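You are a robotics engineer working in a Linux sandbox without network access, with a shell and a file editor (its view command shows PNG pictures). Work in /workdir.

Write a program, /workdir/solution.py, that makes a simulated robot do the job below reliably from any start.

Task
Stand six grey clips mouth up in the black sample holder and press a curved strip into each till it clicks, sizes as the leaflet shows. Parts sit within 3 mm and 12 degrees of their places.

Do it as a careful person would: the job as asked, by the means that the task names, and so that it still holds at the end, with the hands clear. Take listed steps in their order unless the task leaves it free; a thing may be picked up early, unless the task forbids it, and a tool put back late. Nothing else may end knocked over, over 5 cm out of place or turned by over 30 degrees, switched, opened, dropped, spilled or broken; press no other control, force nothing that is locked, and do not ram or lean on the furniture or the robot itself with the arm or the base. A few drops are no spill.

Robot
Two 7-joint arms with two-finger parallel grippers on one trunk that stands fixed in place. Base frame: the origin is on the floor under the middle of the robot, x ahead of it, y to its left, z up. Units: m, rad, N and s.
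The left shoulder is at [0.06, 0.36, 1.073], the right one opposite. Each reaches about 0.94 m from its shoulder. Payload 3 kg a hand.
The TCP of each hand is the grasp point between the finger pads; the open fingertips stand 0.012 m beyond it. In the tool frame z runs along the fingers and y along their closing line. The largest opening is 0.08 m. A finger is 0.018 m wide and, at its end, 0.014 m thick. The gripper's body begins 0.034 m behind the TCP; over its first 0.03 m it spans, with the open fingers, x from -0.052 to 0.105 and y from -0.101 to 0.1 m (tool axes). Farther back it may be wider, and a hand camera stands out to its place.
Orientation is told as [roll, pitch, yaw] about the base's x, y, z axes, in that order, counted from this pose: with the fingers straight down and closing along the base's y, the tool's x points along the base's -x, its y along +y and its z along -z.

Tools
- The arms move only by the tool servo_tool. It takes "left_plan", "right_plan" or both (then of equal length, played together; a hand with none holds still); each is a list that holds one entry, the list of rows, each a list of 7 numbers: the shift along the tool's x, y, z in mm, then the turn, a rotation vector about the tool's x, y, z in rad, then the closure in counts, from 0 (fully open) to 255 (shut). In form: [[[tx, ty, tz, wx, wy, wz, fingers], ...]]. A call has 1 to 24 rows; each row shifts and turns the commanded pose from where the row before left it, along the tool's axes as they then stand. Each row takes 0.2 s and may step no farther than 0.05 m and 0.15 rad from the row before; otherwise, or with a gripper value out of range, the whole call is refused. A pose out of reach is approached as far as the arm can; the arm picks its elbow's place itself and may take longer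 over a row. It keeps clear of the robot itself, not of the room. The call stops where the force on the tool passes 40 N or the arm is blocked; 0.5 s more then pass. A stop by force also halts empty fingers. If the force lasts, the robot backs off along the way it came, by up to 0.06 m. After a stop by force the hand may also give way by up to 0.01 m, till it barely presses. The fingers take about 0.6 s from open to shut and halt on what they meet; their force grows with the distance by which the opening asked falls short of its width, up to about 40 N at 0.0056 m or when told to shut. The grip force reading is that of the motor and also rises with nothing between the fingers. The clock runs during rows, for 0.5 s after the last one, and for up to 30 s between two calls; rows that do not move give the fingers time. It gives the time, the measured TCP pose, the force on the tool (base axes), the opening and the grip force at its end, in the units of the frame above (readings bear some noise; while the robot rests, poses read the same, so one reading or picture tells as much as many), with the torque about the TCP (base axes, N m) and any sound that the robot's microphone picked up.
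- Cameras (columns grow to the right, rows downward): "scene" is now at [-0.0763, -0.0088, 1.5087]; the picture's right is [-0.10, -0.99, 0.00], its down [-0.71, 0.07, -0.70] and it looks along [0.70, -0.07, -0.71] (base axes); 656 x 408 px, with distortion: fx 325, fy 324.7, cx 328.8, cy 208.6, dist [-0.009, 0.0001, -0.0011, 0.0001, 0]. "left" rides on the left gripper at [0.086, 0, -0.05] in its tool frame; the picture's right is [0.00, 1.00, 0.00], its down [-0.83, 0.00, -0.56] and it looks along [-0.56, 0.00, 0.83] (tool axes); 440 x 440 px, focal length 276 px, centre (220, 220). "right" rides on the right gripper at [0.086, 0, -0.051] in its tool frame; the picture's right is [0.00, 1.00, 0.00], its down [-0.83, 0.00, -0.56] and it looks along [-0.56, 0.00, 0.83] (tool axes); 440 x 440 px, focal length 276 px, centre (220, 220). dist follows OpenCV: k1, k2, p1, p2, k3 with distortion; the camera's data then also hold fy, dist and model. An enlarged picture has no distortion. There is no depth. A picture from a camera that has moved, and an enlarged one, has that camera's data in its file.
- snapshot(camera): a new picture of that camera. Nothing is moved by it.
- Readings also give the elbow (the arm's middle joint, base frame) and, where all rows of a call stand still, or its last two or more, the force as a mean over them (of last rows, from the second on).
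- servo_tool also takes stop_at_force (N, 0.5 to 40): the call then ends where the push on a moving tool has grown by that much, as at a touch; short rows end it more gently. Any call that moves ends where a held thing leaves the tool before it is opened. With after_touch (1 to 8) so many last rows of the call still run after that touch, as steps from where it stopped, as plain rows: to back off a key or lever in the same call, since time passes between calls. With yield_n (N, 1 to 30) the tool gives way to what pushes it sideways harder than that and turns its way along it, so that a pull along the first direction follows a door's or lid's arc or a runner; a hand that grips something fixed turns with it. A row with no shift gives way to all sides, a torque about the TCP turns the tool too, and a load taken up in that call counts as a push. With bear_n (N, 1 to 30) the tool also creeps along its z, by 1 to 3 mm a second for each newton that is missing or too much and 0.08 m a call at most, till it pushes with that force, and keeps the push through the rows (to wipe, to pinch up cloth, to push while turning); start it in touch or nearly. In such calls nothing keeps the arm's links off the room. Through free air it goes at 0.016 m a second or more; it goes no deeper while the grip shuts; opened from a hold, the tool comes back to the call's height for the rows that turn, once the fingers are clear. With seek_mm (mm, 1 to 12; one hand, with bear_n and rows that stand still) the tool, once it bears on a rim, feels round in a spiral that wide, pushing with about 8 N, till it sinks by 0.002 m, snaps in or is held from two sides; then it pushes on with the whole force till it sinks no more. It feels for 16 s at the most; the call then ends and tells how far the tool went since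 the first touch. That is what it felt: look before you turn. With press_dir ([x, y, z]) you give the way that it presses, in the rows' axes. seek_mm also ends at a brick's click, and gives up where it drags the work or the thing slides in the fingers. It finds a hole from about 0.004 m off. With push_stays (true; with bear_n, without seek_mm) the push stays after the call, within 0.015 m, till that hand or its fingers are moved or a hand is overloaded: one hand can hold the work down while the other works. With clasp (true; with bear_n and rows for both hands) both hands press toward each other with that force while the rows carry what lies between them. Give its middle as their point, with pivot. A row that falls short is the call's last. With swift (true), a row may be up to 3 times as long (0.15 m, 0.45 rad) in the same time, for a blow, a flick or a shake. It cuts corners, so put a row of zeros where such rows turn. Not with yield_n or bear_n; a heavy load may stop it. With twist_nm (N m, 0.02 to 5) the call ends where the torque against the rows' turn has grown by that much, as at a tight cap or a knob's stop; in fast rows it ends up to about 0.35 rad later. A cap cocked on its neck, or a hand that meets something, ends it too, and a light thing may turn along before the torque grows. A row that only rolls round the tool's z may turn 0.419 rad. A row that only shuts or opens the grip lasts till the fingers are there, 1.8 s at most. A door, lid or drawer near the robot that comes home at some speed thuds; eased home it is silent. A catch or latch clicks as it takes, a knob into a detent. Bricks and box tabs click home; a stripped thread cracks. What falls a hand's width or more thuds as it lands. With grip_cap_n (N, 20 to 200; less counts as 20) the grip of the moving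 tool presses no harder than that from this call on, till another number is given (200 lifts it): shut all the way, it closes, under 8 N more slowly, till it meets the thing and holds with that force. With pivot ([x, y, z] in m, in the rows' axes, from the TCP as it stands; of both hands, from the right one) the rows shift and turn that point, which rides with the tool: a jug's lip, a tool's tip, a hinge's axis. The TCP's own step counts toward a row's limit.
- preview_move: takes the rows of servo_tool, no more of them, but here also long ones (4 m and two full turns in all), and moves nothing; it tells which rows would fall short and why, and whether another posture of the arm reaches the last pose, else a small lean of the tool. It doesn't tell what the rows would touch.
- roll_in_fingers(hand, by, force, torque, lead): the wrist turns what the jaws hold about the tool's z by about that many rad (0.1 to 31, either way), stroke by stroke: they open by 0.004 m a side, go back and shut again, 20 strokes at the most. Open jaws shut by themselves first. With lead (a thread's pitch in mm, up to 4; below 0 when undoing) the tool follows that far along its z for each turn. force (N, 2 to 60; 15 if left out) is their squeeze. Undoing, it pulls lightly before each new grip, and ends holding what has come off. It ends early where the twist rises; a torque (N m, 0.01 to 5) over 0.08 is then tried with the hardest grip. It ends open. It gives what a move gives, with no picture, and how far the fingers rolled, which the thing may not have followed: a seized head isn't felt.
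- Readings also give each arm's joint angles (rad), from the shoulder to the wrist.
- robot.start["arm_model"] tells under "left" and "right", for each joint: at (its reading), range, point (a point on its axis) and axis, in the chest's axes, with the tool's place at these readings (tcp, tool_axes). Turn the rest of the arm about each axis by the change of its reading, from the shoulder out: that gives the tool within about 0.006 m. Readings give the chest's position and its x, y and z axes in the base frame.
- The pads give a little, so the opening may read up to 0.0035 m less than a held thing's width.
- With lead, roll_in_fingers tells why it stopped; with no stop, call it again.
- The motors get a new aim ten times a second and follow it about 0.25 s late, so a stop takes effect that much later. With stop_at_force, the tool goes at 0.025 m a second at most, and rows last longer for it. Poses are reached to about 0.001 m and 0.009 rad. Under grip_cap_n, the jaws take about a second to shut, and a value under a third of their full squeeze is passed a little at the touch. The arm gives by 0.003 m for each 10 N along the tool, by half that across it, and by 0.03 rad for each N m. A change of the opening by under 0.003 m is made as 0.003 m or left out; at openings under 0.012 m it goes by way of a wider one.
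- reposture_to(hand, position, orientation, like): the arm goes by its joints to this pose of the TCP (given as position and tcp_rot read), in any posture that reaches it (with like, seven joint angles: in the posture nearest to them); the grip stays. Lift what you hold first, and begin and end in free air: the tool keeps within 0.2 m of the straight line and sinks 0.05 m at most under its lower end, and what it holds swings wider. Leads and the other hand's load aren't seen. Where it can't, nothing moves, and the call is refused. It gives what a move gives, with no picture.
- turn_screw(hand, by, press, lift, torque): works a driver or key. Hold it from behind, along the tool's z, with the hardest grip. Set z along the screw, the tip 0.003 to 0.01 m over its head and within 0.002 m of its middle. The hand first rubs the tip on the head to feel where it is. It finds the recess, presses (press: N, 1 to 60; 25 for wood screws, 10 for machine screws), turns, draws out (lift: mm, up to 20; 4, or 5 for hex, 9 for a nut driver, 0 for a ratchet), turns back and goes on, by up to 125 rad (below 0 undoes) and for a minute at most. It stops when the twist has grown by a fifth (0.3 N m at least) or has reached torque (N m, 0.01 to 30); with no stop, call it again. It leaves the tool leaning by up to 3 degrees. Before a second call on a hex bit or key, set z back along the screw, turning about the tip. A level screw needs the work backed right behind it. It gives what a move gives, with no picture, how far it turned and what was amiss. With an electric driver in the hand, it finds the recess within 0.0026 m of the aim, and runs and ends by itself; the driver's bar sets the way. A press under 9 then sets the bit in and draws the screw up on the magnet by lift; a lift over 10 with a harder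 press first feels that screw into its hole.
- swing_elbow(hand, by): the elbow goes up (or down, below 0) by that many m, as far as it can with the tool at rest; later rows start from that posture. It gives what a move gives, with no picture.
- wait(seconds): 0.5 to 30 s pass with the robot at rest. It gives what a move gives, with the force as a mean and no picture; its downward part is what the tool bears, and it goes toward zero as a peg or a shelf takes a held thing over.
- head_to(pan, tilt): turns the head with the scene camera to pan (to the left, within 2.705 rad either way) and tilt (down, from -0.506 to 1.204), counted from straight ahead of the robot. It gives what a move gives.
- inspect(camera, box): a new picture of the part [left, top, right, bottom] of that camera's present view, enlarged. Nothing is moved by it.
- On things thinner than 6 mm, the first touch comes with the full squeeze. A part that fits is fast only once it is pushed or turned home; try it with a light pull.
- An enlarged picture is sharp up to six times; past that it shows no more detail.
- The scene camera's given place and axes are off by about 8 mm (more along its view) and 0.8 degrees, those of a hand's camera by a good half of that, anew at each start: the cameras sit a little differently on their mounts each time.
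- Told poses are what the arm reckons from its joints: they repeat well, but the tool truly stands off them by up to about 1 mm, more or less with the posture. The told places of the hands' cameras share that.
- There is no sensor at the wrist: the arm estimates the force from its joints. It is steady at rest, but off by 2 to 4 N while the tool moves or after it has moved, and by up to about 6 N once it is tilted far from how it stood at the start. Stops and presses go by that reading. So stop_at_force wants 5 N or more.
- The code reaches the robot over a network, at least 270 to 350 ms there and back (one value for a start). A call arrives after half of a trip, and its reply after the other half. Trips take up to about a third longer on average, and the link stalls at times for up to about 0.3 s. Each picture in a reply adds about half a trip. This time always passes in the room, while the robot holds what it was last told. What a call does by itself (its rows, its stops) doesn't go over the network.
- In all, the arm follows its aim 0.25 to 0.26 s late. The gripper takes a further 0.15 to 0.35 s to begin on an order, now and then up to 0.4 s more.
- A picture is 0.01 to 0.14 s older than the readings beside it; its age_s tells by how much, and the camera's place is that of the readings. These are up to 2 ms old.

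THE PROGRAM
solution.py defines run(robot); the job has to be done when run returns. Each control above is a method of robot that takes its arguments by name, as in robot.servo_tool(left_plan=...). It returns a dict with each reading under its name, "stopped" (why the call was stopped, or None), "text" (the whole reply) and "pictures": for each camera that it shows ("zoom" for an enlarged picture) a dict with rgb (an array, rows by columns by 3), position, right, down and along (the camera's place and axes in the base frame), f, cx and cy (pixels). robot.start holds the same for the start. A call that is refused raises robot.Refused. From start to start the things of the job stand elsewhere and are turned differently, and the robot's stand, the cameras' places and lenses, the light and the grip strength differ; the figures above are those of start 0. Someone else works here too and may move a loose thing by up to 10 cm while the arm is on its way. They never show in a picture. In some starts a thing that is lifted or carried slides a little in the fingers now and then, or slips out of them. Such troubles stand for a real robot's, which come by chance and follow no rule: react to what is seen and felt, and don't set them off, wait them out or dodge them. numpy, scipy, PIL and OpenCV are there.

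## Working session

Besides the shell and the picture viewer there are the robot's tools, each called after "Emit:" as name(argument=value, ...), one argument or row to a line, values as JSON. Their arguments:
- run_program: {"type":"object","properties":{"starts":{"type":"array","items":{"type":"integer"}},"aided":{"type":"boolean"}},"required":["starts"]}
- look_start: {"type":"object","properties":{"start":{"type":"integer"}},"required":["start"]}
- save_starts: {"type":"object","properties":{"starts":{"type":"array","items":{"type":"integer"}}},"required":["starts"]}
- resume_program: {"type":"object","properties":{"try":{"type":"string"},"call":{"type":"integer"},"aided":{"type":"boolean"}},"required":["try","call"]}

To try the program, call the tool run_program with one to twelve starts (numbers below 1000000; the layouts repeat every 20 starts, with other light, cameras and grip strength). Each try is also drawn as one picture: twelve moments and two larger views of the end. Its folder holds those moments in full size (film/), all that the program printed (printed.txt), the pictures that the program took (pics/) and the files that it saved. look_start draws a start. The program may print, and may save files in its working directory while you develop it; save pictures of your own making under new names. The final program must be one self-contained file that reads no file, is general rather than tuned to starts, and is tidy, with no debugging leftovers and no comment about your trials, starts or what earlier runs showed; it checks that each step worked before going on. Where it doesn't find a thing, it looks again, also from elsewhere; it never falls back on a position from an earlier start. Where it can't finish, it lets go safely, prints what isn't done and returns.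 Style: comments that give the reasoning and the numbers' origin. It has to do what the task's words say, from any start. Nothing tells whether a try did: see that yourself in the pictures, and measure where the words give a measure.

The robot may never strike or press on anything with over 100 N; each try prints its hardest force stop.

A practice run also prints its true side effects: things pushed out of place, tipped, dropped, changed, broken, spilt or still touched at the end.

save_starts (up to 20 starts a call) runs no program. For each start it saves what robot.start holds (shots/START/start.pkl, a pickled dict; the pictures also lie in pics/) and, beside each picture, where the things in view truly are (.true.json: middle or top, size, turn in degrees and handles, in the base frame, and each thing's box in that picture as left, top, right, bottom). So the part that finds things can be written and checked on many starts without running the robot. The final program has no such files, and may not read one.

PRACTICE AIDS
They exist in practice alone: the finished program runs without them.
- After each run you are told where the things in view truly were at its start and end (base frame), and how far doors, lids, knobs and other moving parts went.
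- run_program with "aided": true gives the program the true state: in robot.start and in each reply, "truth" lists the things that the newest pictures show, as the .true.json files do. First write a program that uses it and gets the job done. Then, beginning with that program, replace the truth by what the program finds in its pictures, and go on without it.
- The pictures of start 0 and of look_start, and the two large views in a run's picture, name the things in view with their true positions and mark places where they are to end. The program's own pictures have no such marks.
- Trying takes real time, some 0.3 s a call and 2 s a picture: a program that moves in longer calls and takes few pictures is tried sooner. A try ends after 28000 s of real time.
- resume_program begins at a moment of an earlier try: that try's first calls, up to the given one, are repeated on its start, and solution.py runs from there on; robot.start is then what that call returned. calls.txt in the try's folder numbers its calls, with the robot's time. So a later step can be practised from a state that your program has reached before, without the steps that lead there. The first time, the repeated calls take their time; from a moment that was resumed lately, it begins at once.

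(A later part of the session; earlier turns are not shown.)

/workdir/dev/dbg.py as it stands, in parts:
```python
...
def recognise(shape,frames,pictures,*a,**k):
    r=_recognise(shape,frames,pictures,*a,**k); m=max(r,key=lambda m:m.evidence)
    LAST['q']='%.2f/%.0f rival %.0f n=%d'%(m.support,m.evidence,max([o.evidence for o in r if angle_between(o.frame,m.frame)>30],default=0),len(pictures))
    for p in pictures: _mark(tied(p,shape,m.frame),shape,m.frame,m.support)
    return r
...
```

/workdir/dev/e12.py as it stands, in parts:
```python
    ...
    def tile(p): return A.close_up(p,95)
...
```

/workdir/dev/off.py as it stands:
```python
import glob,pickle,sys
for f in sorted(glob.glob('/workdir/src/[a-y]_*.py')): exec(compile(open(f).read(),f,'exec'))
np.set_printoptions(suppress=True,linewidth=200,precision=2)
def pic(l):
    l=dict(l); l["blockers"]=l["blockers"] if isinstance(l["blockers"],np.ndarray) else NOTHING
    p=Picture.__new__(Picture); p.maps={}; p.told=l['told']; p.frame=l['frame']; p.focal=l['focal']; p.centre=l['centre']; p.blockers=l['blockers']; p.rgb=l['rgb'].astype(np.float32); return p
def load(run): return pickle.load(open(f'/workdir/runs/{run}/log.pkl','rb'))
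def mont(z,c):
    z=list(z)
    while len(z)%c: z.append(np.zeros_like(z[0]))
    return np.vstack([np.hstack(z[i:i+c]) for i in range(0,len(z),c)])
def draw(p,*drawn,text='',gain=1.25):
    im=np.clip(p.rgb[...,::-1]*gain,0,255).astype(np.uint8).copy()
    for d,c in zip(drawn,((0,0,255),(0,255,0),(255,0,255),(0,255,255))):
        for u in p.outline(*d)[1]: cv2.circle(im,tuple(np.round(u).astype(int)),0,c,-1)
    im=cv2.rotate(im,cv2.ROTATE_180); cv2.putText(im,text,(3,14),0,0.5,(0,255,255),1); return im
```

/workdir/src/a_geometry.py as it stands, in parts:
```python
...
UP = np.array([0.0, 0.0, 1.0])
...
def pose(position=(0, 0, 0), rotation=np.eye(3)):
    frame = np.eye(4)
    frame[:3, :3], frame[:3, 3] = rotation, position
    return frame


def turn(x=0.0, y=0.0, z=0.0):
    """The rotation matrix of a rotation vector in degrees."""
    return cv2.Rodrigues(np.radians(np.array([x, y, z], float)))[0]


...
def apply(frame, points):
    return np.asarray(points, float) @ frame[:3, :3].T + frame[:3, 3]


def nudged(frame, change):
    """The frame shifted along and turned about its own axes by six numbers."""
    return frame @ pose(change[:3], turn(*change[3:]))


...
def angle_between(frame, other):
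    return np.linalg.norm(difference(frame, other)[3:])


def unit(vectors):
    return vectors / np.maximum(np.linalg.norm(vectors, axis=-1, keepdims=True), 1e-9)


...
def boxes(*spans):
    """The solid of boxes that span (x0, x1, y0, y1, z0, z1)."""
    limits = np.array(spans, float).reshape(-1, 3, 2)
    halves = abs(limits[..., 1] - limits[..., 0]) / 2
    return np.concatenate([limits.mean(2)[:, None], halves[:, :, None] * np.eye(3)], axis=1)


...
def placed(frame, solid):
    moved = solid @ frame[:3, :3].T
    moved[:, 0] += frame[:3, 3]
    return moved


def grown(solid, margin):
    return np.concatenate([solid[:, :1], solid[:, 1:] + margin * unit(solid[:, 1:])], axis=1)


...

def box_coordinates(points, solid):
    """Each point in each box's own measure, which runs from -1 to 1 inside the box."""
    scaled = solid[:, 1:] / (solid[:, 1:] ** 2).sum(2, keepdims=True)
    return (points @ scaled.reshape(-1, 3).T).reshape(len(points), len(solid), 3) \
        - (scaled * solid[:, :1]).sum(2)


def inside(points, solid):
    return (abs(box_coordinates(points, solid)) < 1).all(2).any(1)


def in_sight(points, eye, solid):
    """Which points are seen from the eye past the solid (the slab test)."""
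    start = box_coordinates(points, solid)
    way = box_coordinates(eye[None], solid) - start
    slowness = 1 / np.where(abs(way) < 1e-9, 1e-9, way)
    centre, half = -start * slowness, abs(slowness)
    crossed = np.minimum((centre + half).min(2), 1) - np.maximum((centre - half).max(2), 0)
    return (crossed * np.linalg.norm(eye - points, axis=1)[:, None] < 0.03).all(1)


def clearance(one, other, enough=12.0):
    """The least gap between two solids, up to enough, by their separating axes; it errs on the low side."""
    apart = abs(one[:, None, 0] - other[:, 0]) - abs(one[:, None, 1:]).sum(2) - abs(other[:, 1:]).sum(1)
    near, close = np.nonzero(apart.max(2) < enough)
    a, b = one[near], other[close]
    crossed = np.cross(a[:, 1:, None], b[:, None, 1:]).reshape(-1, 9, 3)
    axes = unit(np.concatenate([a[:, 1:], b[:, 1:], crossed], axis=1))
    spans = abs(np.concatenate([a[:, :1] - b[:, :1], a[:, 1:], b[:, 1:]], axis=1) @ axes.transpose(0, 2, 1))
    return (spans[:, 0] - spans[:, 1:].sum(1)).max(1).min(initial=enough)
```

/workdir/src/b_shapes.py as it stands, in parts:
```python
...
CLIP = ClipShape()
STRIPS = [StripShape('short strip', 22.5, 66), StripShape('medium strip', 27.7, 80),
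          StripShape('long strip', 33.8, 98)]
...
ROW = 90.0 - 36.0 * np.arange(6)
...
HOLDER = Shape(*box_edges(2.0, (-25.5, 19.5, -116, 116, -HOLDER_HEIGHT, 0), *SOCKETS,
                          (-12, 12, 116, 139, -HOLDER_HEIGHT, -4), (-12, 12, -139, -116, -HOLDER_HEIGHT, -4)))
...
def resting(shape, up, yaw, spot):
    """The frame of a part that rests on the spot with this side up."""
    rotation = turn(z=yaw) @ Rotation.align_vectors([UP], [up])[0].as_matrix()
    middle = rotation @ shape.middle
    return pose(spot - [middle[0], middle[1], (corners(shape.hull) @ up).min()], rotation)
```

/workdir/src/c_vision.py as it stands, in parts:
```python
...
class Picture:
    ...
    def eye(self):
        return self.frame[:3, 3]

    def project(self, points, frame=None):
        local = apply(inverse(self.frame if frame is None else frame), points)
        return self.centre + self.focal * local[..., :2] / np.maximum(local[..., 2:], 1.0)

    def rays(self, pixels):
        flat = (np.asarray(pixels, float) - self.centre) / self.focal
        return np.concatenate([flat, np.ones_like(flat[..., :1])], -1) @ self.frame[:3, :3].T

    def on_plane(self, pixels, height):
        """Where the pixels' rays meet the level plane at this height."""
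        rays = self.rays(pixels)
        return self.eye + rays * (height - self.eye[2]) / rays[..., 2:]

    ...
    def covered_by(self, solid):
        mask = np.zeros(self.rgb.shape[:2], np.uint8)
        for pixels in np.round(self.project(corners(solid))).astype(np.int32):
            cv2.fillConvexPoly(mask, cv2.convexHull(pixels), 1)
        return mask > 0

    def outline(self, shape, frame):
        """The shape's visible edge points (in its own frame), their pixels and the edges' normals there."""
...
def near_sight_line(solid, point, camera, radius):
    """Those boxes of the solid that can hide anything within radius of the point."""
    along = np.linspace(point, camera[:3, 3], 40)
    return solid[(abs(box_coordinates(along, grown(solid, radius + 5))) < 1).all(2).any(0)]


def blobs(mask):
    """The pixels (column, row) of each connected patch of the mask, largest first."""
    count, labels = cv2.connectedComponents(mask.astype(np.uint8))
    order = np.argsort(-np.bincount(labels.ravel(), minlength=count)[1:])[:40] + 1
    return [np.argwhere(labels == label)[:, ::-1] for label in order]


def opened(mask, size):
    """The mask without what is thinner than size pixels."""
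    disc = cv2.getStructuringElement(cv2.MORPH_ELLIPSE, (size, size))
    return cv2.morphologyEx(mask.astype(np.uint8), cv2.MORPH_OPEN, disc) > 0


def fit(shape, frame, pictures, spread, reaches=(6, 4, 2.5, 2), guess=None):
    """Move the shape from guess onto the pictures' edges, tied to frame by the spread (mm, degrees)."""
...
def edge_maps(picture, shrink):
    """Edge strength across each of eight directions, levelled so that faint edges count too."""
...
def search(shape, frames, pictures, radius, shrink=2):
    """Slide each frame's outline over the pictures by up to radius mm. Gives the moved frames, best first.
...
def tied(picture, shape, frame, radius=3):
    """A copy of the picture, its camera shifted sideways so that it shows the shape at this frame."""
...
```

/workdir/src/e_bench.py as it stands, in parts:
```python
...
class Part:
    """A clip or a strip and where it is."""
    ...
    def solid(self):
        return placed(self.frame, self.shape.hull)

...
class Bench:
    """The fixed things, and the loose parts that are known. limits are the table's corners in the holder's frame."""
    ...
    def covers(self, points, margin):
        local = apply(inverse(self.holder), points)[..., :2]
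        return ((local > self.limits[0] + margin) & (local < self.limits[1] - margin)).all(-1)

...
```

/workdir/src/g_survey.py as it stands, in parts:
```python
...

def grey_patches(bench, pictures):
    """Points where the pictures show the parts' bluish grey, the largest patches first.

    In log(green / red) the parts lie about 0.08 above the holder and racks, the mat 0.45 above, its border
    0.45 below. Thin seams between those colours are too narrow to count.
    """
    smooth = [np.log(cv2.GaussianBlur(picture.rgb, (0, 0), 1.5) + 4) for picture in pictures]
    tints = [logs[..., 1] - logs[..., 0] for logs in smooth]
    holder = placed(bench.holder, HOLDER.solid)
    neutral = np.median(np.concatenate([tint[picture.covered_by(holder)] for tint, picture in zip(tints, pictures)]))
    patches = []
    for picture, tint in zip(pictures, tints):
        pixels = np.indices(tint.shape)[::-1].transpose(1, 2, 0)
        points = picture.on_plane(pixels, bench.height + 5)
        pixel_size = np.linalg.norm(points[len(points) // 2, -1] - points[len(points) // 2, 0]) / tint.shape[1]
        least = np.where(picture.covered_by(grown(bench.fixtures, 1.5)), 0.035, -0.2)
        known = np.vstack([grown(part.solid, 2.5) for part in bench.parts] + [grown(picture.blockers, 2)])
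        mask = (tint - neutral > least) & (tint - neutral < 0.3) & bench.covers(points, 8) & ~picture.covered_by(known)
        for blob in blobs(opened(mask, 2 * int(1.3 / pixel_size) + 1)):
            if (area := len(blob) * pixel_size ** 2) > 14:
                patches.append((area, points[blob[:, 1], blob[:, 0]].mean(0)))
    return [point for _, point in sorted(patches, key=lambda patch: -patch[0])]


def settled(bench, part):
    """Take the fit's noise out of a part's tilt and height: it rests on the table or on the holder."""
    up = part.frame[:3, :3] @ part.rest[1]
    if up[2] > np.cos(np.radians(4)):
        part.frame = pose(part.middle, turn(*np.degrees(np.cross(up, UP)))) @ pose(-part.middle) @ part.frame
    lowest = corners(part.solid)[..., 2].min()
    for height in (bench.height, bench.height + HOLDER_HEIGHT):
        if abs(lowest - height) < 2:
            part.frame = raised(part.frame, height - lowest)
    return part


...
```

View /workdir/pics/m.png

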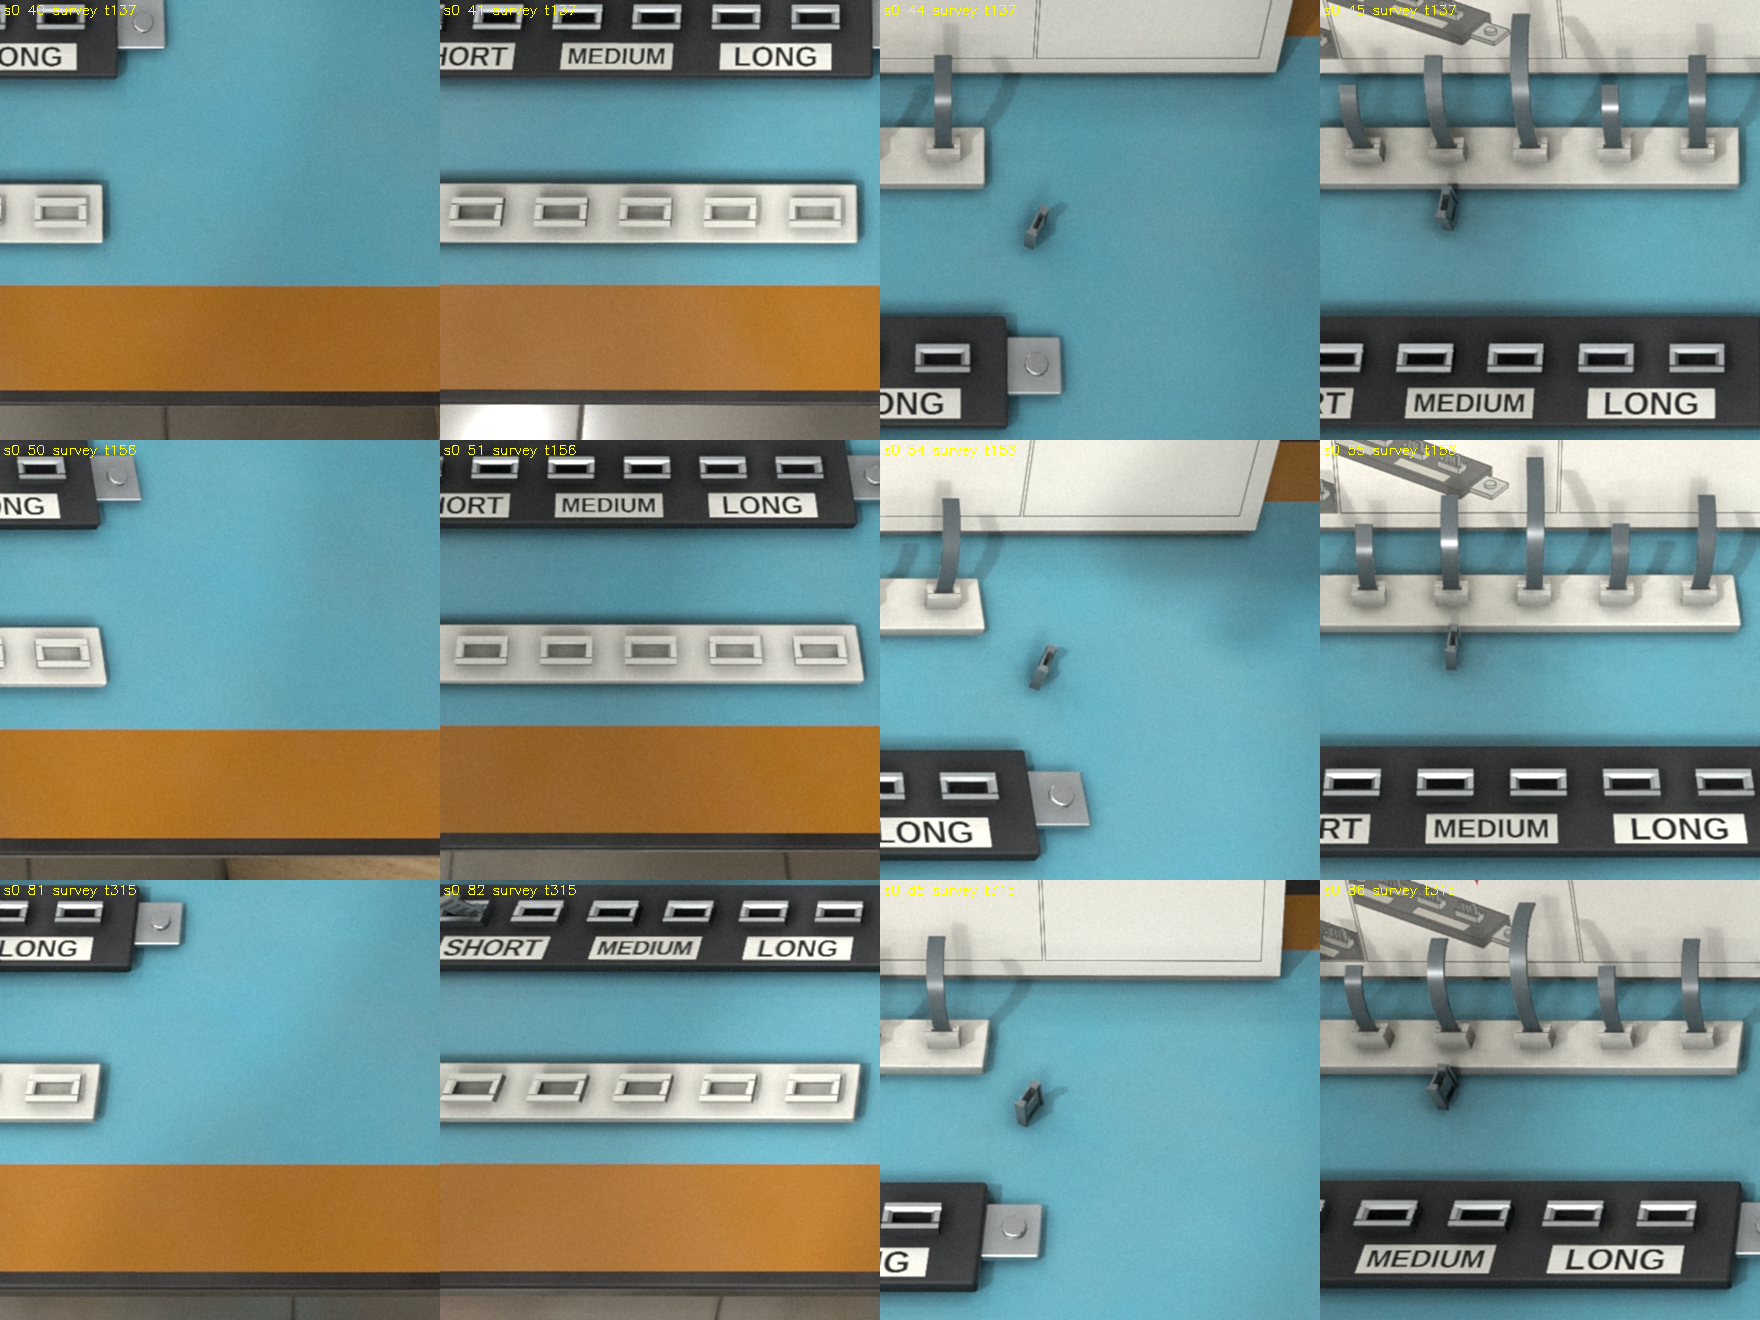

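```bash
cd /workdir && python3 - <<'E'
p='src/g_survey.py'; s=open(p).read()
a=s.index('def grey_patches('); b=s.index('def settled(')
s=s[:a]+'''def grey_patches(bench, pictures):
    """Points where the pictures show the parts' bluish grey, the largest patches first.

    In log(green / red) the parts lie about 0.08 above the holder and racks, the mat 0.45 above, its border
    0.45 below. Thin seams between those colours are too narrow to count. The holder's flanks mirror the mat
    in the parts' tint, but are darker than its top.
    """
    logs = [np.log(cv2.GaussianBlur(picture.rgb, (0, 0), 1.5) + 4) for picture in pictures]
    holder = placed(bench.holder, HOLDER.solid)
    black = np.median(np.vstack([log[picture.covered_by(holder)] for log, picture in zip(logs, pictures)]), axis=0)
    patches = []
    for picture, log in zip(pictures, logs):
        red, green, _ = (log - black).transpose(2, 0, 1)
        points = picture.on_plane(np.indices(red.shape)[::-1].transpose(1, 2, 0), bench.height + 5)
        pixel_size = np.linalg.norm(points[len(points) // 2, -1] - points[len(points) // 2, 0]) / red.shape[1]
        grey = np.where(picture.covered_by(grown(bench.fixtures, 1.5)), (green - red > 0.035) & (red > LIGHTER),
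                        green - red > -0.2) & (green - red < 0.3)
        known = np.vstack([grown(part.solid, 2.5) for part in bench.parts] + [grown(picture.blockers, 2)])
        mask = grey & bench.covers(points, 8) & ~picture.covered_by(known)
        for blob in blobs(opened(mask, 2 * int(1.3 / pixel_size) + 1)):
            if (area := len(blob) * pixel_size ** 2) > 14:
                patches.append((area, points[blob[:, 1], blob[:, 0]].mean(0)))
    return [point for _, point in sorted(patches, key=lambda patch: -patch[0])]


'''+s[b:]
open(p,'w').write(s)
E
cat > dev/v12.py <<'E'
exec(open('dev/off.py').read())
L=[l for l in load('018_start0') if 'rgb' in l]
H=pose([709.9,-200.6,747.2],turn(z=.25))
B=Bench(H,H@pose([-85,0,-2]),H@pose([95,0,-2]),np.array([[-158,-370],[136.5,190]]))
B.parts=[Part(STRIPS[k],B.strip_rack@pose([0,y,0],turn(y=3))) for k,y in zip((2,0,1,2,0,1),ROW)]
for LIGHTER in (-0.15,0,0.1):
  for i in (18,39,49,80,161,193):
    print(LIGHTER,i,[tuple(int(v) for v in p[:2]) for p in grey_patches(B,[pic(l) for l in L[i:i+8]])])
E
python3 dev/v12.py
```

```text
-0.15 18 [(614, -59), (575, -62), (597, -28), (778, -182), (770, -330), (777, -180), (731, -235), (720, -229)]
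-0.15 39 [(614, -59), (575, -62), (597, -28), (777, -181), (770, -330), (777, -180), (712, -112), (712, -114)]
-0.15 49 [(615, -60), (577, -63), (779, -182), (771, -331), (716, -110), (599, -27), (716, -111)]
-0.15 80 [(730, -165), (771, -329), (776, -181), (776, -181), (716, -100), (717, -99), (717, -98), (730, -90)]
-0.15 161 [(769, -179), (769, -179), (772, -329), (730, -205), (716, -102), (717, -99), (718, -96), (729, -273), (715, -104), (730, -94)]
-0.15 193 [(614, -59), (575, -62), (597, -28), (669, -104), (771, -330), (677, -108)]
0 18 [(614, -59), (575, -62), (597, -28), (777, -182), (770, -330), (777, -180), (732, -235)]
0 39 [(614, -59), (575, -62), (597, -28), (777, -181), (770, -330), (777, -180), (712, -114)]
0 49 [(615, -60), (577, -63), (771, -331), (716, -110), (777, -182), (599, -27), (716, -108)]
0 80 [(771, -329), (776, -181), (776, -181), (717, -99), (717, -99), (717, -97), (730, -159)]
0 161 [(769, -179), (769, -179), (772, -329), (718, -96), (731, -205), (718, -97), (716, -103)]
0 193 [(614, -59), (575, -62), (597, -28), (669, -104), (771, -330), (677, -108)]
0.1 18 [(614, -59), (575, -62), (597, -28), (777, -182), (770, -330), (777, -180), (732, -236)]
0.1 39 [(614, -59), (575, -62), (597, -28), (777, -181), (770, -330), (777, -180), (712, -114)]
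0.1 49 [(615, -60), (577, -63), (771, -331), (599, -27), (776, -182), (716, -109), (716, -108)]
0.1 80 [(771, -329), (776, -181), (776, -181), (717, -99), (717, -97), (717, -97)]
0.1 161 [(769, -179), (769, -179), (772, -329), (718, -96), (718, -97)]
0.1 193 [(614, -59), (575, -62), (597, -28), (669, -104), (771, -330), (677, -108)]
```

```bash
cd /workdir && python3 - <<'E'
p='src/g_survey.py'; s=open(p).read()
a=s.index("        grey = np.where("); b=s.index("        for blob in blobs(")
s=s[:a]+'''        least = np.where(picture.covered_by(grown(bench.fixtures, 1.5)), 0.035, -0.2)
        flank = picture.covered_by(grown(holder, 1.5)) & ~picture.covered_by(top) & (red < 0.1)
        known = np.vstack([grown(part.solid, 2.5) for part in bench.parts] + [grown(picture.blockers, 2)])
        mask = (green - red > least) & (green - red < 0.3) & bench.covers(points, 8)
        mask &= ~flank & ~picture.covered_by(known)
'''+s[b:]
s=s.replace("""    holder = placed(bench.holder, HOLDER.solid)
""","""    holder, top = placed(bench.holder, HOLDER.solid), placed(bench.holder, boxes((-23, 17, -114, 114, -0.1, 0)))
""")
open(p,'w').write(s)
E
sed -i 's/for LIGHTER in (-0.15,0,0.1)/for LIGHTER in (0,)/' dev/v12.py; python3 dev/v12.py
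cat > dev/v13.py <<'E'
exec(open('dev/off.py').read())
import time,cProfile,pstats
L=[l for l in load('018_start0') if 'rgb' in l]
P=[pic(L[47]),pic(L[48])]; spot=np.array([712.7,-108.4,747.2])
guesses=[resting(CLIP,up,a,spot) for _,up in CLIP.rests for a in range(0,360,10)]
pr=cProfile.Profile(); pr.enable()
r=recognise(CLIP,guesses,P,12,8,10)
pr.disable(); pstats.Stats(pr).sort_stats('cumtime').print_stats(14)
print(len(CLIP.points),len(CLIP.solid),[len(p.blockers) for p in P])
E
python3 dev/v13.py | cut -c1-150 | tail -25
```

```text
0 18 [(614, -59), (575, -62), (778, -182), (597, -28), (770, -330), (777, -180), (732, -236), (725, -235), (720, -230)]
0 39 [(614, -59), (575, -62), (597, -28), (778, -182), (770, -330), (777, -180), (712, -112), (712, -114)]
0 49 [(615, -60), (577, -63), (715, -110), (779, -182), (771, -331), (599, -27), (715, -111)]
0 80 [(779, -181), (779, -181), (771, -329), (715, -101), (716, -100), (717, -99)]
0 161 [(769, -179), (769, -179), (772, -329), (716, -101), (716, -102), (716, -102)]
0 193 [(614, -59), (575, -62), (597, -28), (669, -104), (771, -330), (677, -108)]
         266571 function calls in 2.888 seconds

   Ordered by: cumulative time
   List reduced from 189 to 14 due to restriction <14>

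   ncalls  tottime  percall  cumtime  percall filename:lineno(function)
        1    0.000    0.000    2.888    2.888 /workdir/src/c_vision.py:200(recognise)
      692    0.027    0.000    1.719    0.002 /workdir/src/c_vision.py:52(outline)
       41    0.270    0.007    1.695    0.041 /workdir/src/c_vision.py:157(search)
     1384    0.255    0.000    1.547    0.001 /workdir/src/a_geometry.py:124(in_sight)
    18508    1.351    0.000    1.351    0.000 {method 'reduce' of 'numpy.ufunc' objects}
      692    0.017    0.000    1.140    0.002 /workdir/src/b_shapes.py:17(edges)
       60    0.008    0.000    1.103    0.018 /workdir/src/c_vision.py:102(fit)
       40    0.001    0.000    0.630    0.016 /workdir/src/c_vision.py:190(tied)
     2076    0.002    0.000    0.543    0.000 {method 'max' of 'numpy.ndarray' objects}
     1426    0.002    0.000    0.540    0.000 {method 'min' of 'numpy.ndarray' objects}
      220    0.102    0.000    0.431    0.002 /workdir/src/c_vision.py:61(find_edges)
      360    0.008    0.000    0.241    0.001 {built-in method builtins.sum}


1066 15 [11, 12]
```

```bash
cd /workdir && cat > dev/v14.py <<'E'
exec(open('dev/off.py').read())
L=[l for l in load('018_start0') if 'rgb' in l]
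H=pose([709.9,-200.6,747.2],turn(z=.25))
ims=[]
for i,pt in ((24,(723,-235,755)),(45,(710,-110,755)),(46,(710,-110,755)),(199,(710,-110,755)),(200,(710,-110,755))):
    p=pic(L[i]); u=np.round(p.project(np.array(pt,float))).astype(int); u=np.clip(u,45,395)
    log=np.log(cv2.GaussianBlur(p.rgb,(0,0),1.5)+4); black=np.median(log[p.covered_by(placed(H,HOLDER.solid))],axis=0)
    r,g,b=(log-black).transpose(2,0,1)
    crop=lambda a:cv2.rotate(cv2.resize(np.clip(a,0,255).astype(np.uint8)[u[1]-45:u[1]+45,u[0]-45:u[0]+45],(300,300),interpolation=cv2.INTER_NEAREST),cv2.ROTATE_180)
    ims.append([crop(p.rgb[...,::-1]*1.6),cv2.applyColorMap(crop((g-r+.05)*255/.3),cv2.COLORMAP_JET),cv2.applyColorMap(crop((b-r+.05)*255/.3),cv2.COLORMAP_JET)])
cv2.imwrite('pics/m.png',mont([im[k] for k in range(3) for im in ims],5))
E
python3 dev/v14.py
```

```text
(no output)
```

View /workdir/pics/m.png

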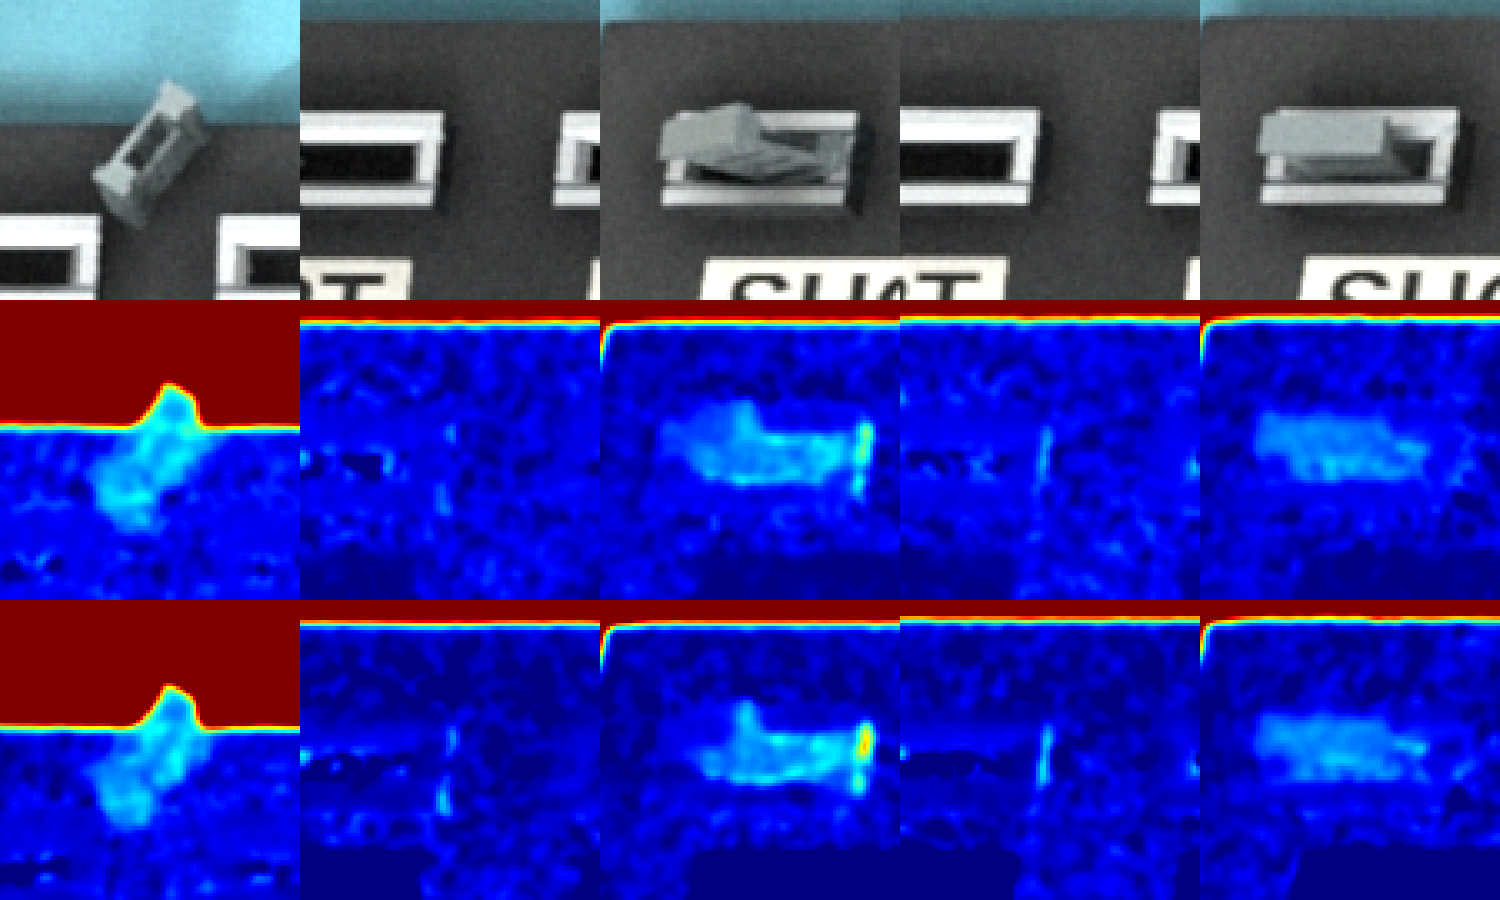

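```bash
cd /workdir && python3 - <<'E'
p='src/g_survey.py'; s=open(p).read()
a=s.index('def grey_patches('); b=s.index('def settled(')
s=s[:a]+'''def grey_patches(bench, pictures):
    """Points where the pictures show the parts' bluish grey, the largest patches first.

    In log(green / red) the parts lie about 0.05 above the holder and racks, the mat 0.45 above, its border
    0.45 below. Thin seams between those colours are too narrow to count. The holder's flanks mirror the mat
    in the parts' tint, but are darker than its top.
    """
    holder, top = placed(bench.holder, HOLDER.solid), placed(bench.holder, boxes((-23, 17, -114, 114, -0.1, 0)))
    logs = [np.log(cv2.GaussianBlur(picture.rgb, (0, 0), 1.5) + 4) for picture in pictures]
    colours = [np.dstack([log[..., 0], log[..., 1] - log[..., 0]]) for log in logs]
    black = np.median(np.vstack([colour[picture.covered_by(top)] for colour, picture in zip(colours, pictures)]), 0)
    patches = []
    for picture, colour in zip(pictures, colours):
        light, tint = (colour - black).transpose(2, 0, 1)
        points = picture.on_plane(np.indices(tint.shape)[::-1].transpose(1, 2, 0), bench.height + 5)
        pixel_size = np.linalg.norm(points[len(points) // 2, -1] - points[len(points) // 2, 0]) / tint.shape[1]
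        least = np.where(picture.covered_by(grown(bench.fixtures, 1.5)), 0.022, -0.2)
        flank = picture.covered_by(grown(holder, 1.5)) & ~picture.covered_by(top) & (light < 0.1)
        known = np.vstack([grown(part.solid, 2.5) for part in bench.parts] + [grown(picture.blockers, 2)])
        mask = (tint > least) & (tint < 0.3) & bench.covers(points, 8) & ~flank & ~picture.covered_by(known)
        for blob in blobs(opened(mask, 2 * int(1.3 / pixel_size) + 1)):
            if (area := len(blob) * pixel_size ** 2) > 14:
                patches.append((area, points[blob[:, 1], blob[:, 0]].mean(0)))
    return [point for _, point in sorted(patches, key=lambda patch: -patch[0])]


'''+s[b:]
open(p,'w').write(s)
E
python3 dev/v12.py; cat dev/v6.py; python3 - <<'E'
exec(open('/workdir/dev/off.py').read())
for r in ('016_start20','016_start21'):
    L=load(r); print([(l['name'],[k for k in l if k not in('rgb','told','frame','focal','centre','blockers','drawn','tool','opening','text','name','t','side')]) for l in L])
E
```

```text
0 18 [(614, -59), (575, -63), (597, -28), (722, -233), (780, -182), (770, -330), (778, -180), (732, -236), (717, -231)]
0 39 [(712, -107), (575, -62), (614, -58), (713, -106), (597, -28), (780, -181), (770, -330), (779, -180), (712, -117)]
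0 49 [(716, -108), (716, -107), (577, -63), (615, -59), (599, -28), (780, -182), (771, -331), (713, -181), (714, -119)]
0 80 [(715, -103), (714, -104), (780, -181), (781, -180), (716, -103), (787, -286), (772, -329), (787, -122), (787, -106), (713, -226), (713, -226), (787, -248), (787, -255), (787, -241), (787, -198), (713, -190)]
0 161 [(715, -103), (714, -104), (717, -102), (769, -179), (769, -179), (772, -328), (787, -180), (787, -134), (787, -152), (787, -221), (787, -276), (787, -266), (706, -185), (714, -190), (714, -173), (787, -286), (787, -111), (707, -291), (787, -256), (787, -213), (712, -227), (787, -299), (787, -295)]
0 193 [(713, -103), (576, -62), (614, -59), (597, -28), (712, -103), (669, -103), (771, -330)]
exec(open('/workdir/dev/off.py').read())
ims=[]
for s,ks in ((18,(7,)),(12,(4,)),(8,(7,)),(19,(3,)),(4,(7,))):
    L=load(f'014_start{s}'); S=[l for l in L if l['name']=='S']
    for k in ks:
        p=pic(S[k]); m=mat_pixels(p); mat=np.median(p.rgb[m[:,1],m[:,0]],0)
        g=np.log(np.maximum(cv2.GaussianBlur(p.rgb,(0,0),1.5),4)/mat)
        a=g[...,1]-g[...,0]+.49; b=g[...,2]-g[...,1]+.10; lum=g[...,1]
        cm=lambda x,lo,hi: cv2.applyColorMap(np.clip((x-lo)/(hi-lo)*255,0,255).astype(np.uint8),cv2.COLORMAP_TURBO)
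        ims+= [cv2.resize(cv2.rotate(i,1),(380,380)) for i in (p.rgb[...,::-1].astype(np.uint8),cm(a,-.1,.5),cm(a-b,-.1,.5),cm(lum,-1.5,.3))]
cv2.imwrite('pics/m.png',mont(ims,4))
[('calibrate_camera', []), ('read_bench', []), ('refine_holder', []), ('refine_holder', []), ('bench', ['holder', 'limits', 'fixtures', 'strip_rack', 'mount']), ('tile', []), ('tile', []), ('tile', []), ('tile', []), ('tile', []), ('tile', []), ('tile', []), ('tile', []), ('truth', ['truth'])]
[('calibrate_camera', []), ('read_bench', []), ('refine_holder', []), ('refine_holder', []), ('bench', ['holder', 'limits', 'fixtures', 'strip_rack', 'mount']), ('tile', []), ('tile', []), ('tile', []), ('tile', []), ('tile', []), ('tile', []), ('tile', []), ('tile', []), ('truth', ['truth'])]
```

```bash
cd /workdir && python3 - <<'E'
p='src/a_geometry.py'; s=open(p).read()
a=s.index('def box_coordinates('); b=s.index('def clearance(')
s=s[:a]+'''def box_coordinates(points, solid):
    """Each point in each box's own measure, which runs from -1 to 1 inside the box. The axes are [xyz, box, point]."""
    scaled = (solid[:, 1:] / (solid[:, 1:] ** 2).sum(2, keepdims=True)).transpose(1, 0, 2)
    return scaled @ points.T - (scaled * solid[:, 0]).sum(2, keepdims=True)


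def inside(points, solid):
    return (abs(box_coordinates(points, solid)) < 1).all(0).any(0)


def in_sight(points, eye, solid):
    """Which points are seen from the eye past the solid (the slab test)."""
    start = box_coordinates(points, solid).astype(np.float32)
    slowness = 1 / (box_coordinates(eye[None], solid).astype(np.float32) - start + np.float32(1e-9))
    centre, half = -start * slowness, abs(slowness)
    crossed = np.minimum((centre + half).min(0), 1) - np.maximum((centre - half).max(0), 0)
    return crossed.max(0, initial=0) * np.linalg.norm(eye - points, axis=1) < 0.03


'''+s[b:]
open(p,'w').write(s)
p='src/c_vision.py'; s=open(p).read()
s=s.replace("grown(solid, radius + 5))) < 1).all(2).any(0)]","grown(solid, radius + 5))) < 1).all(0).any(1)]")
open(p,'w').write(s)
E
python3 dev/v13.py | cut -c1-150 | tail -20 | head -8
cat > dev/v15.py <<'E'
exec(open('dev/off.py').read())
import time
L=[l for l in load('018_start0') if 'rgb' in l]
for ids,spot in (((47,48),[712.7,-108.4,747.2]),((121,122),[713,-108.1,747.2])):
  P=[pic(L[i]) for i in ids]; spot=np.array(spot)
  for step,ys in ((15,15),(18,12),(22.5,15)):
    t=time.time()
    ups=[np.roll([np.cos(a),np.sin(a),0],k) for k in range(3) for a in np.radians(np.arange(0,360,step)) if abs(np.sin(2*a))>.01]
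    guesses=[resting(CLIP,up,a,spot) for up in ups for a in range(0,360,ys)]
    r=recognise(CLIP,guesses,P,12,8,12)
    print(len(guesses),[int(m.evidence) for m in r],max(r).support,apply(max(r).frame,CLIP.middle),max(r).frame[2,:3],time.time()-t)
E
python3 dev/v15.py
```

```text
   List reduced from 188 to 14 due to restriction <14>

   ncalls  tottime  percall  cumtime  percall filename:lineno(function)
        1    0.001    0.001    2.064    2.064 /workdir/src/c_vision.py:200(recognise)
       60    0.010    0.000    1.021    0.017 /workdir/src/c_vision.py:102(fit)
       41    0.269    0.007    0.970    0.024 /workdir/src/c_vision.py:157(search)
      220    0.140    0.001    0.604    0.003 /workdir/src/c_vision.py:61(find_edges)
      692    0.035    0.000    0.597    0.001 /workdir/src/c_vision.py:52(outline)
1440 [-53, -62, -45, -48, 233, 182, -197, -183, -87, 11, 15, -92] 0.8158691438976353 [ 710.72 -111.76  757.88] [-0.86  0.01  0.52] 6.509326457977295
1440 [-103, -71, -31, 102, 110, -176, -156, -77, -330, -335, -5, -214] 0.6714002814653199 [ 710.54 -112.24  758.27] [-0.82  0.04  0.56] 10.94187307357788
864 [-53, -62, -45, -48, -193, -181, -231, -104, -209, -338, -146, -138] 0.41801396604005847 [ 708.26 -112.61  753.24] [-0.72  0.7  -0.02] 4.773468017578125
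1440 [234, -6, 177, -3, -19, 26, -49, -160, -160, 8, 8, -128] 0.8288021490264318 [ 710.49 -112.06  756.71] [-0.86  0.    0.51] 6.964519023895264
1440 [-11, 119, -206, -186, 114, -15, -328, -137, -168, -316, -178, -5] 0.6911685153937454 [ 710.55 -112.46  756.87] [-0.83  0.02  0.55] 6.3651251792907715
864 [-6, -3, -19, 26, -203, -171, -200, -212, -128, -133, -124, -138] 0.6951295987405434 [ 710.62 -113.31  748.96] [0.72 0.7  0.01] 5.505609035491943
```

```bash
cd /workdir && cat > dev/v16.py <<'E'
exec(open('dev/off.py').read())
import time
L=[l for l in load('018_start0') if 'rgb' in l]
cases=[]
for ids in ((26,27),(28,29),(30,31),(34,35),(201,202)):
    P=[pic(L[i]) for i in ids]
    for p,i in zip(P,ids): p.frame=nudged(p.told,np.array([-1.61,-4.14,4.3,-0.2,-0.06,-0.06]))
    cases.append((P,L[ids[0]]['fits'][0][1]))
P=[pic(L[47]),pic(L[48])]
for p in P: p.frame=nudged(p.told,np.array([-1.61,-4.14,4.3,-0.2,-0.06,-0.06]))
ups=[np.roll([np.cos(a),np.sin(a),0],k) for k in range(3) for a in np.radians(np.arange(0,360,15)) if abs(np.sin(2*a))>.01]
cases.append((P,max(recognise(CLIP,[resting(CLIP,up,a,np.array([712.7,-108.4,747.2])) for up in ups for a in range(0,360,15)],P,12,8,12)).frame))
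pickle.dump(cases,open('dev/cases.pkl','wb'))
def rec(shape,frame,pictures,slack,plan):
    frame=search(shape,[frame],pictures,6,3)[0]
    for reaches in plan:
        views=[tied(p,shape,frame) for p in pictures]
        frame=fit(shape,frame,views,[1,1,1,slack,slack,slack],reaches)
    return frame
for plan in ([(4,2.5,2)]*2,[(8,6,4),(4,2.5,2)],[(10,8,6),(6,4),(3,2)],[(14,10,8,6),(6,4,3,2)]):
  for ang in (5,8,11):
    rng=np.random.default_rng(0); ok=[]; t=time.time()
    for P,f in cases:
        n=0
        for k in range(8):
            g=f@pose(CLIP.middle,turn(*ang*unit(rng.normal(size=3))))@pose(-CLIP.middle)
            n+=angle_between(rec(CLIP,g,P,8,plan),f)<2
        ok.append(int(n))
    print(plan,ang,ok,'%.2f'%((time.time()-t)/48))
E
python3 dev/v16.py
```

```text
[(4, 2.5, 2), (4, 2.5, 2)] 5 [6, 5, 6, 8, 6, 8] 0.13
[(4, 2.5, 2), (4, 2.5, 2)] 8 [0, 0, 0, 0, 0, 2] 0.13
[(4, 2.5, 2), (4, 2.5, 2)] 11 [0, 0, 0, 0, 0, 0] 0.13
[(8, 6, 4), (4, 2.5, 2)] 5 [7, 8, 8, 8, 6, 8] 0.11
[(8, 6, 4), (4, 2.5, 2)] 8 [1, 3, 2, 2, 0, 2] 0.11
[(8, 6, 4), (4, 2.5, 2)] 11 [0, 0, 0, 0, 0, 2] 0.09
[(10, 8, 6), (6, 4), (3, 2)] 5 [8, 8, 8, 8, 7, 8] 0.13
[(10, 8, 6), (6, 4), (3, 2)] 8 [7, 4, 6, 4, 1, 5] 0.15
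[(10, 8, 6), (6, 4), (3, 2)] 11 [0, 1, 0, 0, 1, 2] 0.18
[(14, 10, 8, 6), (6, 4, 3, 2)] 5 [8, 8, 8, 8, 5, 8] 0.18
[(14, 10, 8, 6), (6, 4, 3, 2)] 8 [7, 6, 8, 7, 2, 5] 0.15
[(14, 10, 8, 6), (6, 4, 3, 2)] 11 [4, 2, 1, 2, 1, 2] 0.13
```

```bash
cd /workdir && cat > dev/v17.py <<'E'
exec(open('dev/off.py').read())
import time
cases=pickle.load(open('dev/cases.pkl','rb')) if 0 else None
L=[l for l in load('018_start0') if 'rgb' in l]
cases=pickle.load(open('dev/cases.pkl','rb'))
def search2(shape, frames, pictures, radius, shrink, c):
    middles = np.array([apply(frame, shape.middle) for frame in frames])
    scores, pulls = np.zeros(len(frames)), np.zeros((len(frames), 3))
    stiffness = np.tile(0.01 * np.outer(UP, UP), (len(frames), 1, 1))
    for picture in pictures:
        span = int(radius * picture.focal / np.linalg.norm(middles[0] - picture.eye) / shrink) + 1
        maps = np.pad(edge_maps(picture, shrink), ((0, 0), (span, span + 1), (span, span + 1)))
        windows = np.lib.stride_tricks.sliding_window_view(maps, (2 * span + 1,) * 2, axis=(1, 2))
        for index, (frame, middle) in enumerate(zip(frames, middles)):
            _, pixels, normals = picture.outline(shape, frame)
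            column, row = np.round((pixels + 0.5) / shrink - 0.5).astype(int).T
            direction = np.round(np.arctan2(normals[:, 1], normals[:, 0]) * 8 / np.pi).astype(int) % 8
            matches = windows[direction, row, column].sum(0) / max(len(pixels), 20)**c
            shift = (np.array(np.unravel_index(np.argmax(matches), matches.shape))[::-1] - span) * shrink
            ray = unit(picture.rays(picture.project(middle) + shift))
            across = np.eye(3) - np.outer(ray, ray)
            scores[index] += matches.max()
            stiffness[index] += across
            pulls[index] += across @ (picture.eye - middle)
    moves = np.linalg.solve(stiffness, pulls[..., None])[..., 0]
    return [pose(moves[index]) @ frames[index] for index in np.argsort(-scores)]
def turned(shape,f,v): return f@pose(shape.middle,turn(*v))@pose(-shape.middle)
if __name__=='__main__':
  ups=[np.roll([np.cos(a),np.sin(a),0],k) for k in range(3) for a in np.radians(np.arange(0,360,15)) if abs(np.sin(2*a))>.01]+[u for _,u in CLIP.rests]
  rng=np.random.default_rng(0)
  for shrink,c in ((3,1),(3,.5),(5,1),(5,.5),(5,0),(7,.5)):
    out=[];t=time.time(); rng=np.random.default_rng(0)
    for P,f in cases:
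        m=apply(f,CLIP.middle); spot=np.r_[m[:2]+2,m[2]-7]; R=pose(m,turn(*4*unit(rng.normal(size=3))))@pose(-m)
        G=[R@resting(CLIP,up,a+rng.uniform(0,15)*0+7,spot) for up in ups for a in range(0,360,15)]
        r=search2(CLIP,G,P,10,shrink,c)
        a=[angle_between(g,f) for g in r[:200]]
        k=next((i for i,v in enumerate(a) if v<16),-1); out.append((k,round(a[k])))
    print(shrink,c,out,'%.1f'%((time.time()-t)/6))
E
python3 dev/v17.py
```

```text
3 1 [(0, 1), (0, 2), (0, 5), (0, 3), (0, 5), (0, 4)] 6.1
3 0.5 [(0, 1), (0, 2), (0, 5), (0, 3), (0, 5), (0, 4)] 5.5
5 1 [(19, 1), (5, 2), (0, 5), (6, 3), (3, 5), (2, 4)] 4.2
5 0.5 [(13, 1), (0, 2), (0, 5), (1, 3), (5, 5), (0, 4)] 5.2
5 0 [(4, 1), (0, 2), (0, 5), (0, 3), (30, 5), (1, 4)] 5.1
7 0.5 [(136, 1), (45, 2), (0, 5), (4, 3), (9, 5), (3, 12)] 4.4
```

```bash
cd /workdir && cat > dev/v18.py <<'E'
__name__='x'
exec(open('dev/v17.py').read())
D6=np.vstack([np.zeros(3),np.eye(3),-np.eye(3)])
D14=np.vstack([D6,np.array(list(itertools.product((-1,1),repeat=3)))*.7])
def rec(shape,frame,pictures,slack,plan,steps,D,c=.5):
    for st in steps: frame=search2(shape,[turned(shape,frame,st*d) for d in D],pictures,3,3,c)[0]
    for reaches in plan:
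        views=[tied(p,shape,frame) for p in pictures]
        frame=fit(shape,frame,views,[1,1,1,slack,slack,slack],reaches)
    return frame
for steps,D in (((6,6,4),D6),((6,4),D14),((7,5,3),D14)):
  for ang in (8,11,14):
    rng=np.random.default_rng(0); ok=[]; t=time.time()
    for P,f in cases:
        n=0
        for k in range(8):
            g=turned(CLIP,f,ang*unit(rng.normal(size=3)))
            n+=angle_between(rec(CLIP,g,P,8,[(8,6,4),(4,2.5,2)],steps,D),f)<2
        ok.append(int(n))
    print(steps,len(D),ang,ok,'%.2f'%((time.time()-t)/48))
ups=[np.roll([np.cos(a),np.sin(a),0],k) for k in range(3) for a in np.radians(np.arange(0,360,15)) if abs(np.sin(2*a))>.01]+[u for _,u in CLIP.rests]
for c in (1,.5):
  for seed in range(3):
    out=[];t=time.time(); rng=np.random.default_rng(seed)
    for P,f in cases:
        m=apply(f,CLIP.middle); spot=np.r_[m[:2]+2,m[2]-7]; R=pose(m,turn(*rng.uniform(-7.5,7.5,3)))@pose(-m)
        G=[R@resting(CLIP,up,a,spot) for up in ups for a in range(0,360,15)]
        r=search2(CLIP,G,P,10,3,c)
        a=[angle_between(g,f) for g in r[:200]]
        k=next((i for i,v in enumerate(a) if v<14),-1); out.append((k,round(a[k])))
    print(c,out)
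E
python3 dev/v18.py
```

```text
(6, 6, 4) 7 8 [8, 8, 8, 8, 8, 8] 0.13
(6, 6, 4) 7 11 [8, 8, 8, 8, 4, 7] 0.12
(6, 6, 4) 7 14 [6, 8, 8, 7, 2, 5] 0.12
(6, 4) 15 8 [8, 8, 8, 8, 7, 8] 0.13
(6, 4) 15 11 [8, 7, 8, 8, 6, 8] 0.13
(6, 4) 15 14 [7, 7, 8, 8, 2, 7] 0.12
(7, 5, 3) 15 8 [8, 8, 8, 8, 8, 8] 0.15
(7, 5, 3) 15 11 [8, 8, 8, 8, 8, 8] 0.21
(7, 5, 3) 15 14 [8, 8, 8, 8, 6, 8] 0.19
1 [(0, 5), (0, 7), (0, 4), (0, 8), (0, 9), (27, 7)]
1 [(1, 7), (0, 8), (0, 5), (6, 10), (0, 6), (0, 6)]
1 [(10, 8), (0, 13), (0, 10), (0, 3), (0, 3), (16, 8)]
0.5 [(0, 5), (0, 7), (0, 4), (0, 8), (4, 9), (4, 7)]
0.5 [(0, 7), (0, 8), (0, 5), (1, 10), (0, 6), (0, 6)]
0.5 [(3, 8), (0, 13), (0, 10), (0, 3), (0, 3), (1, 8)]
```

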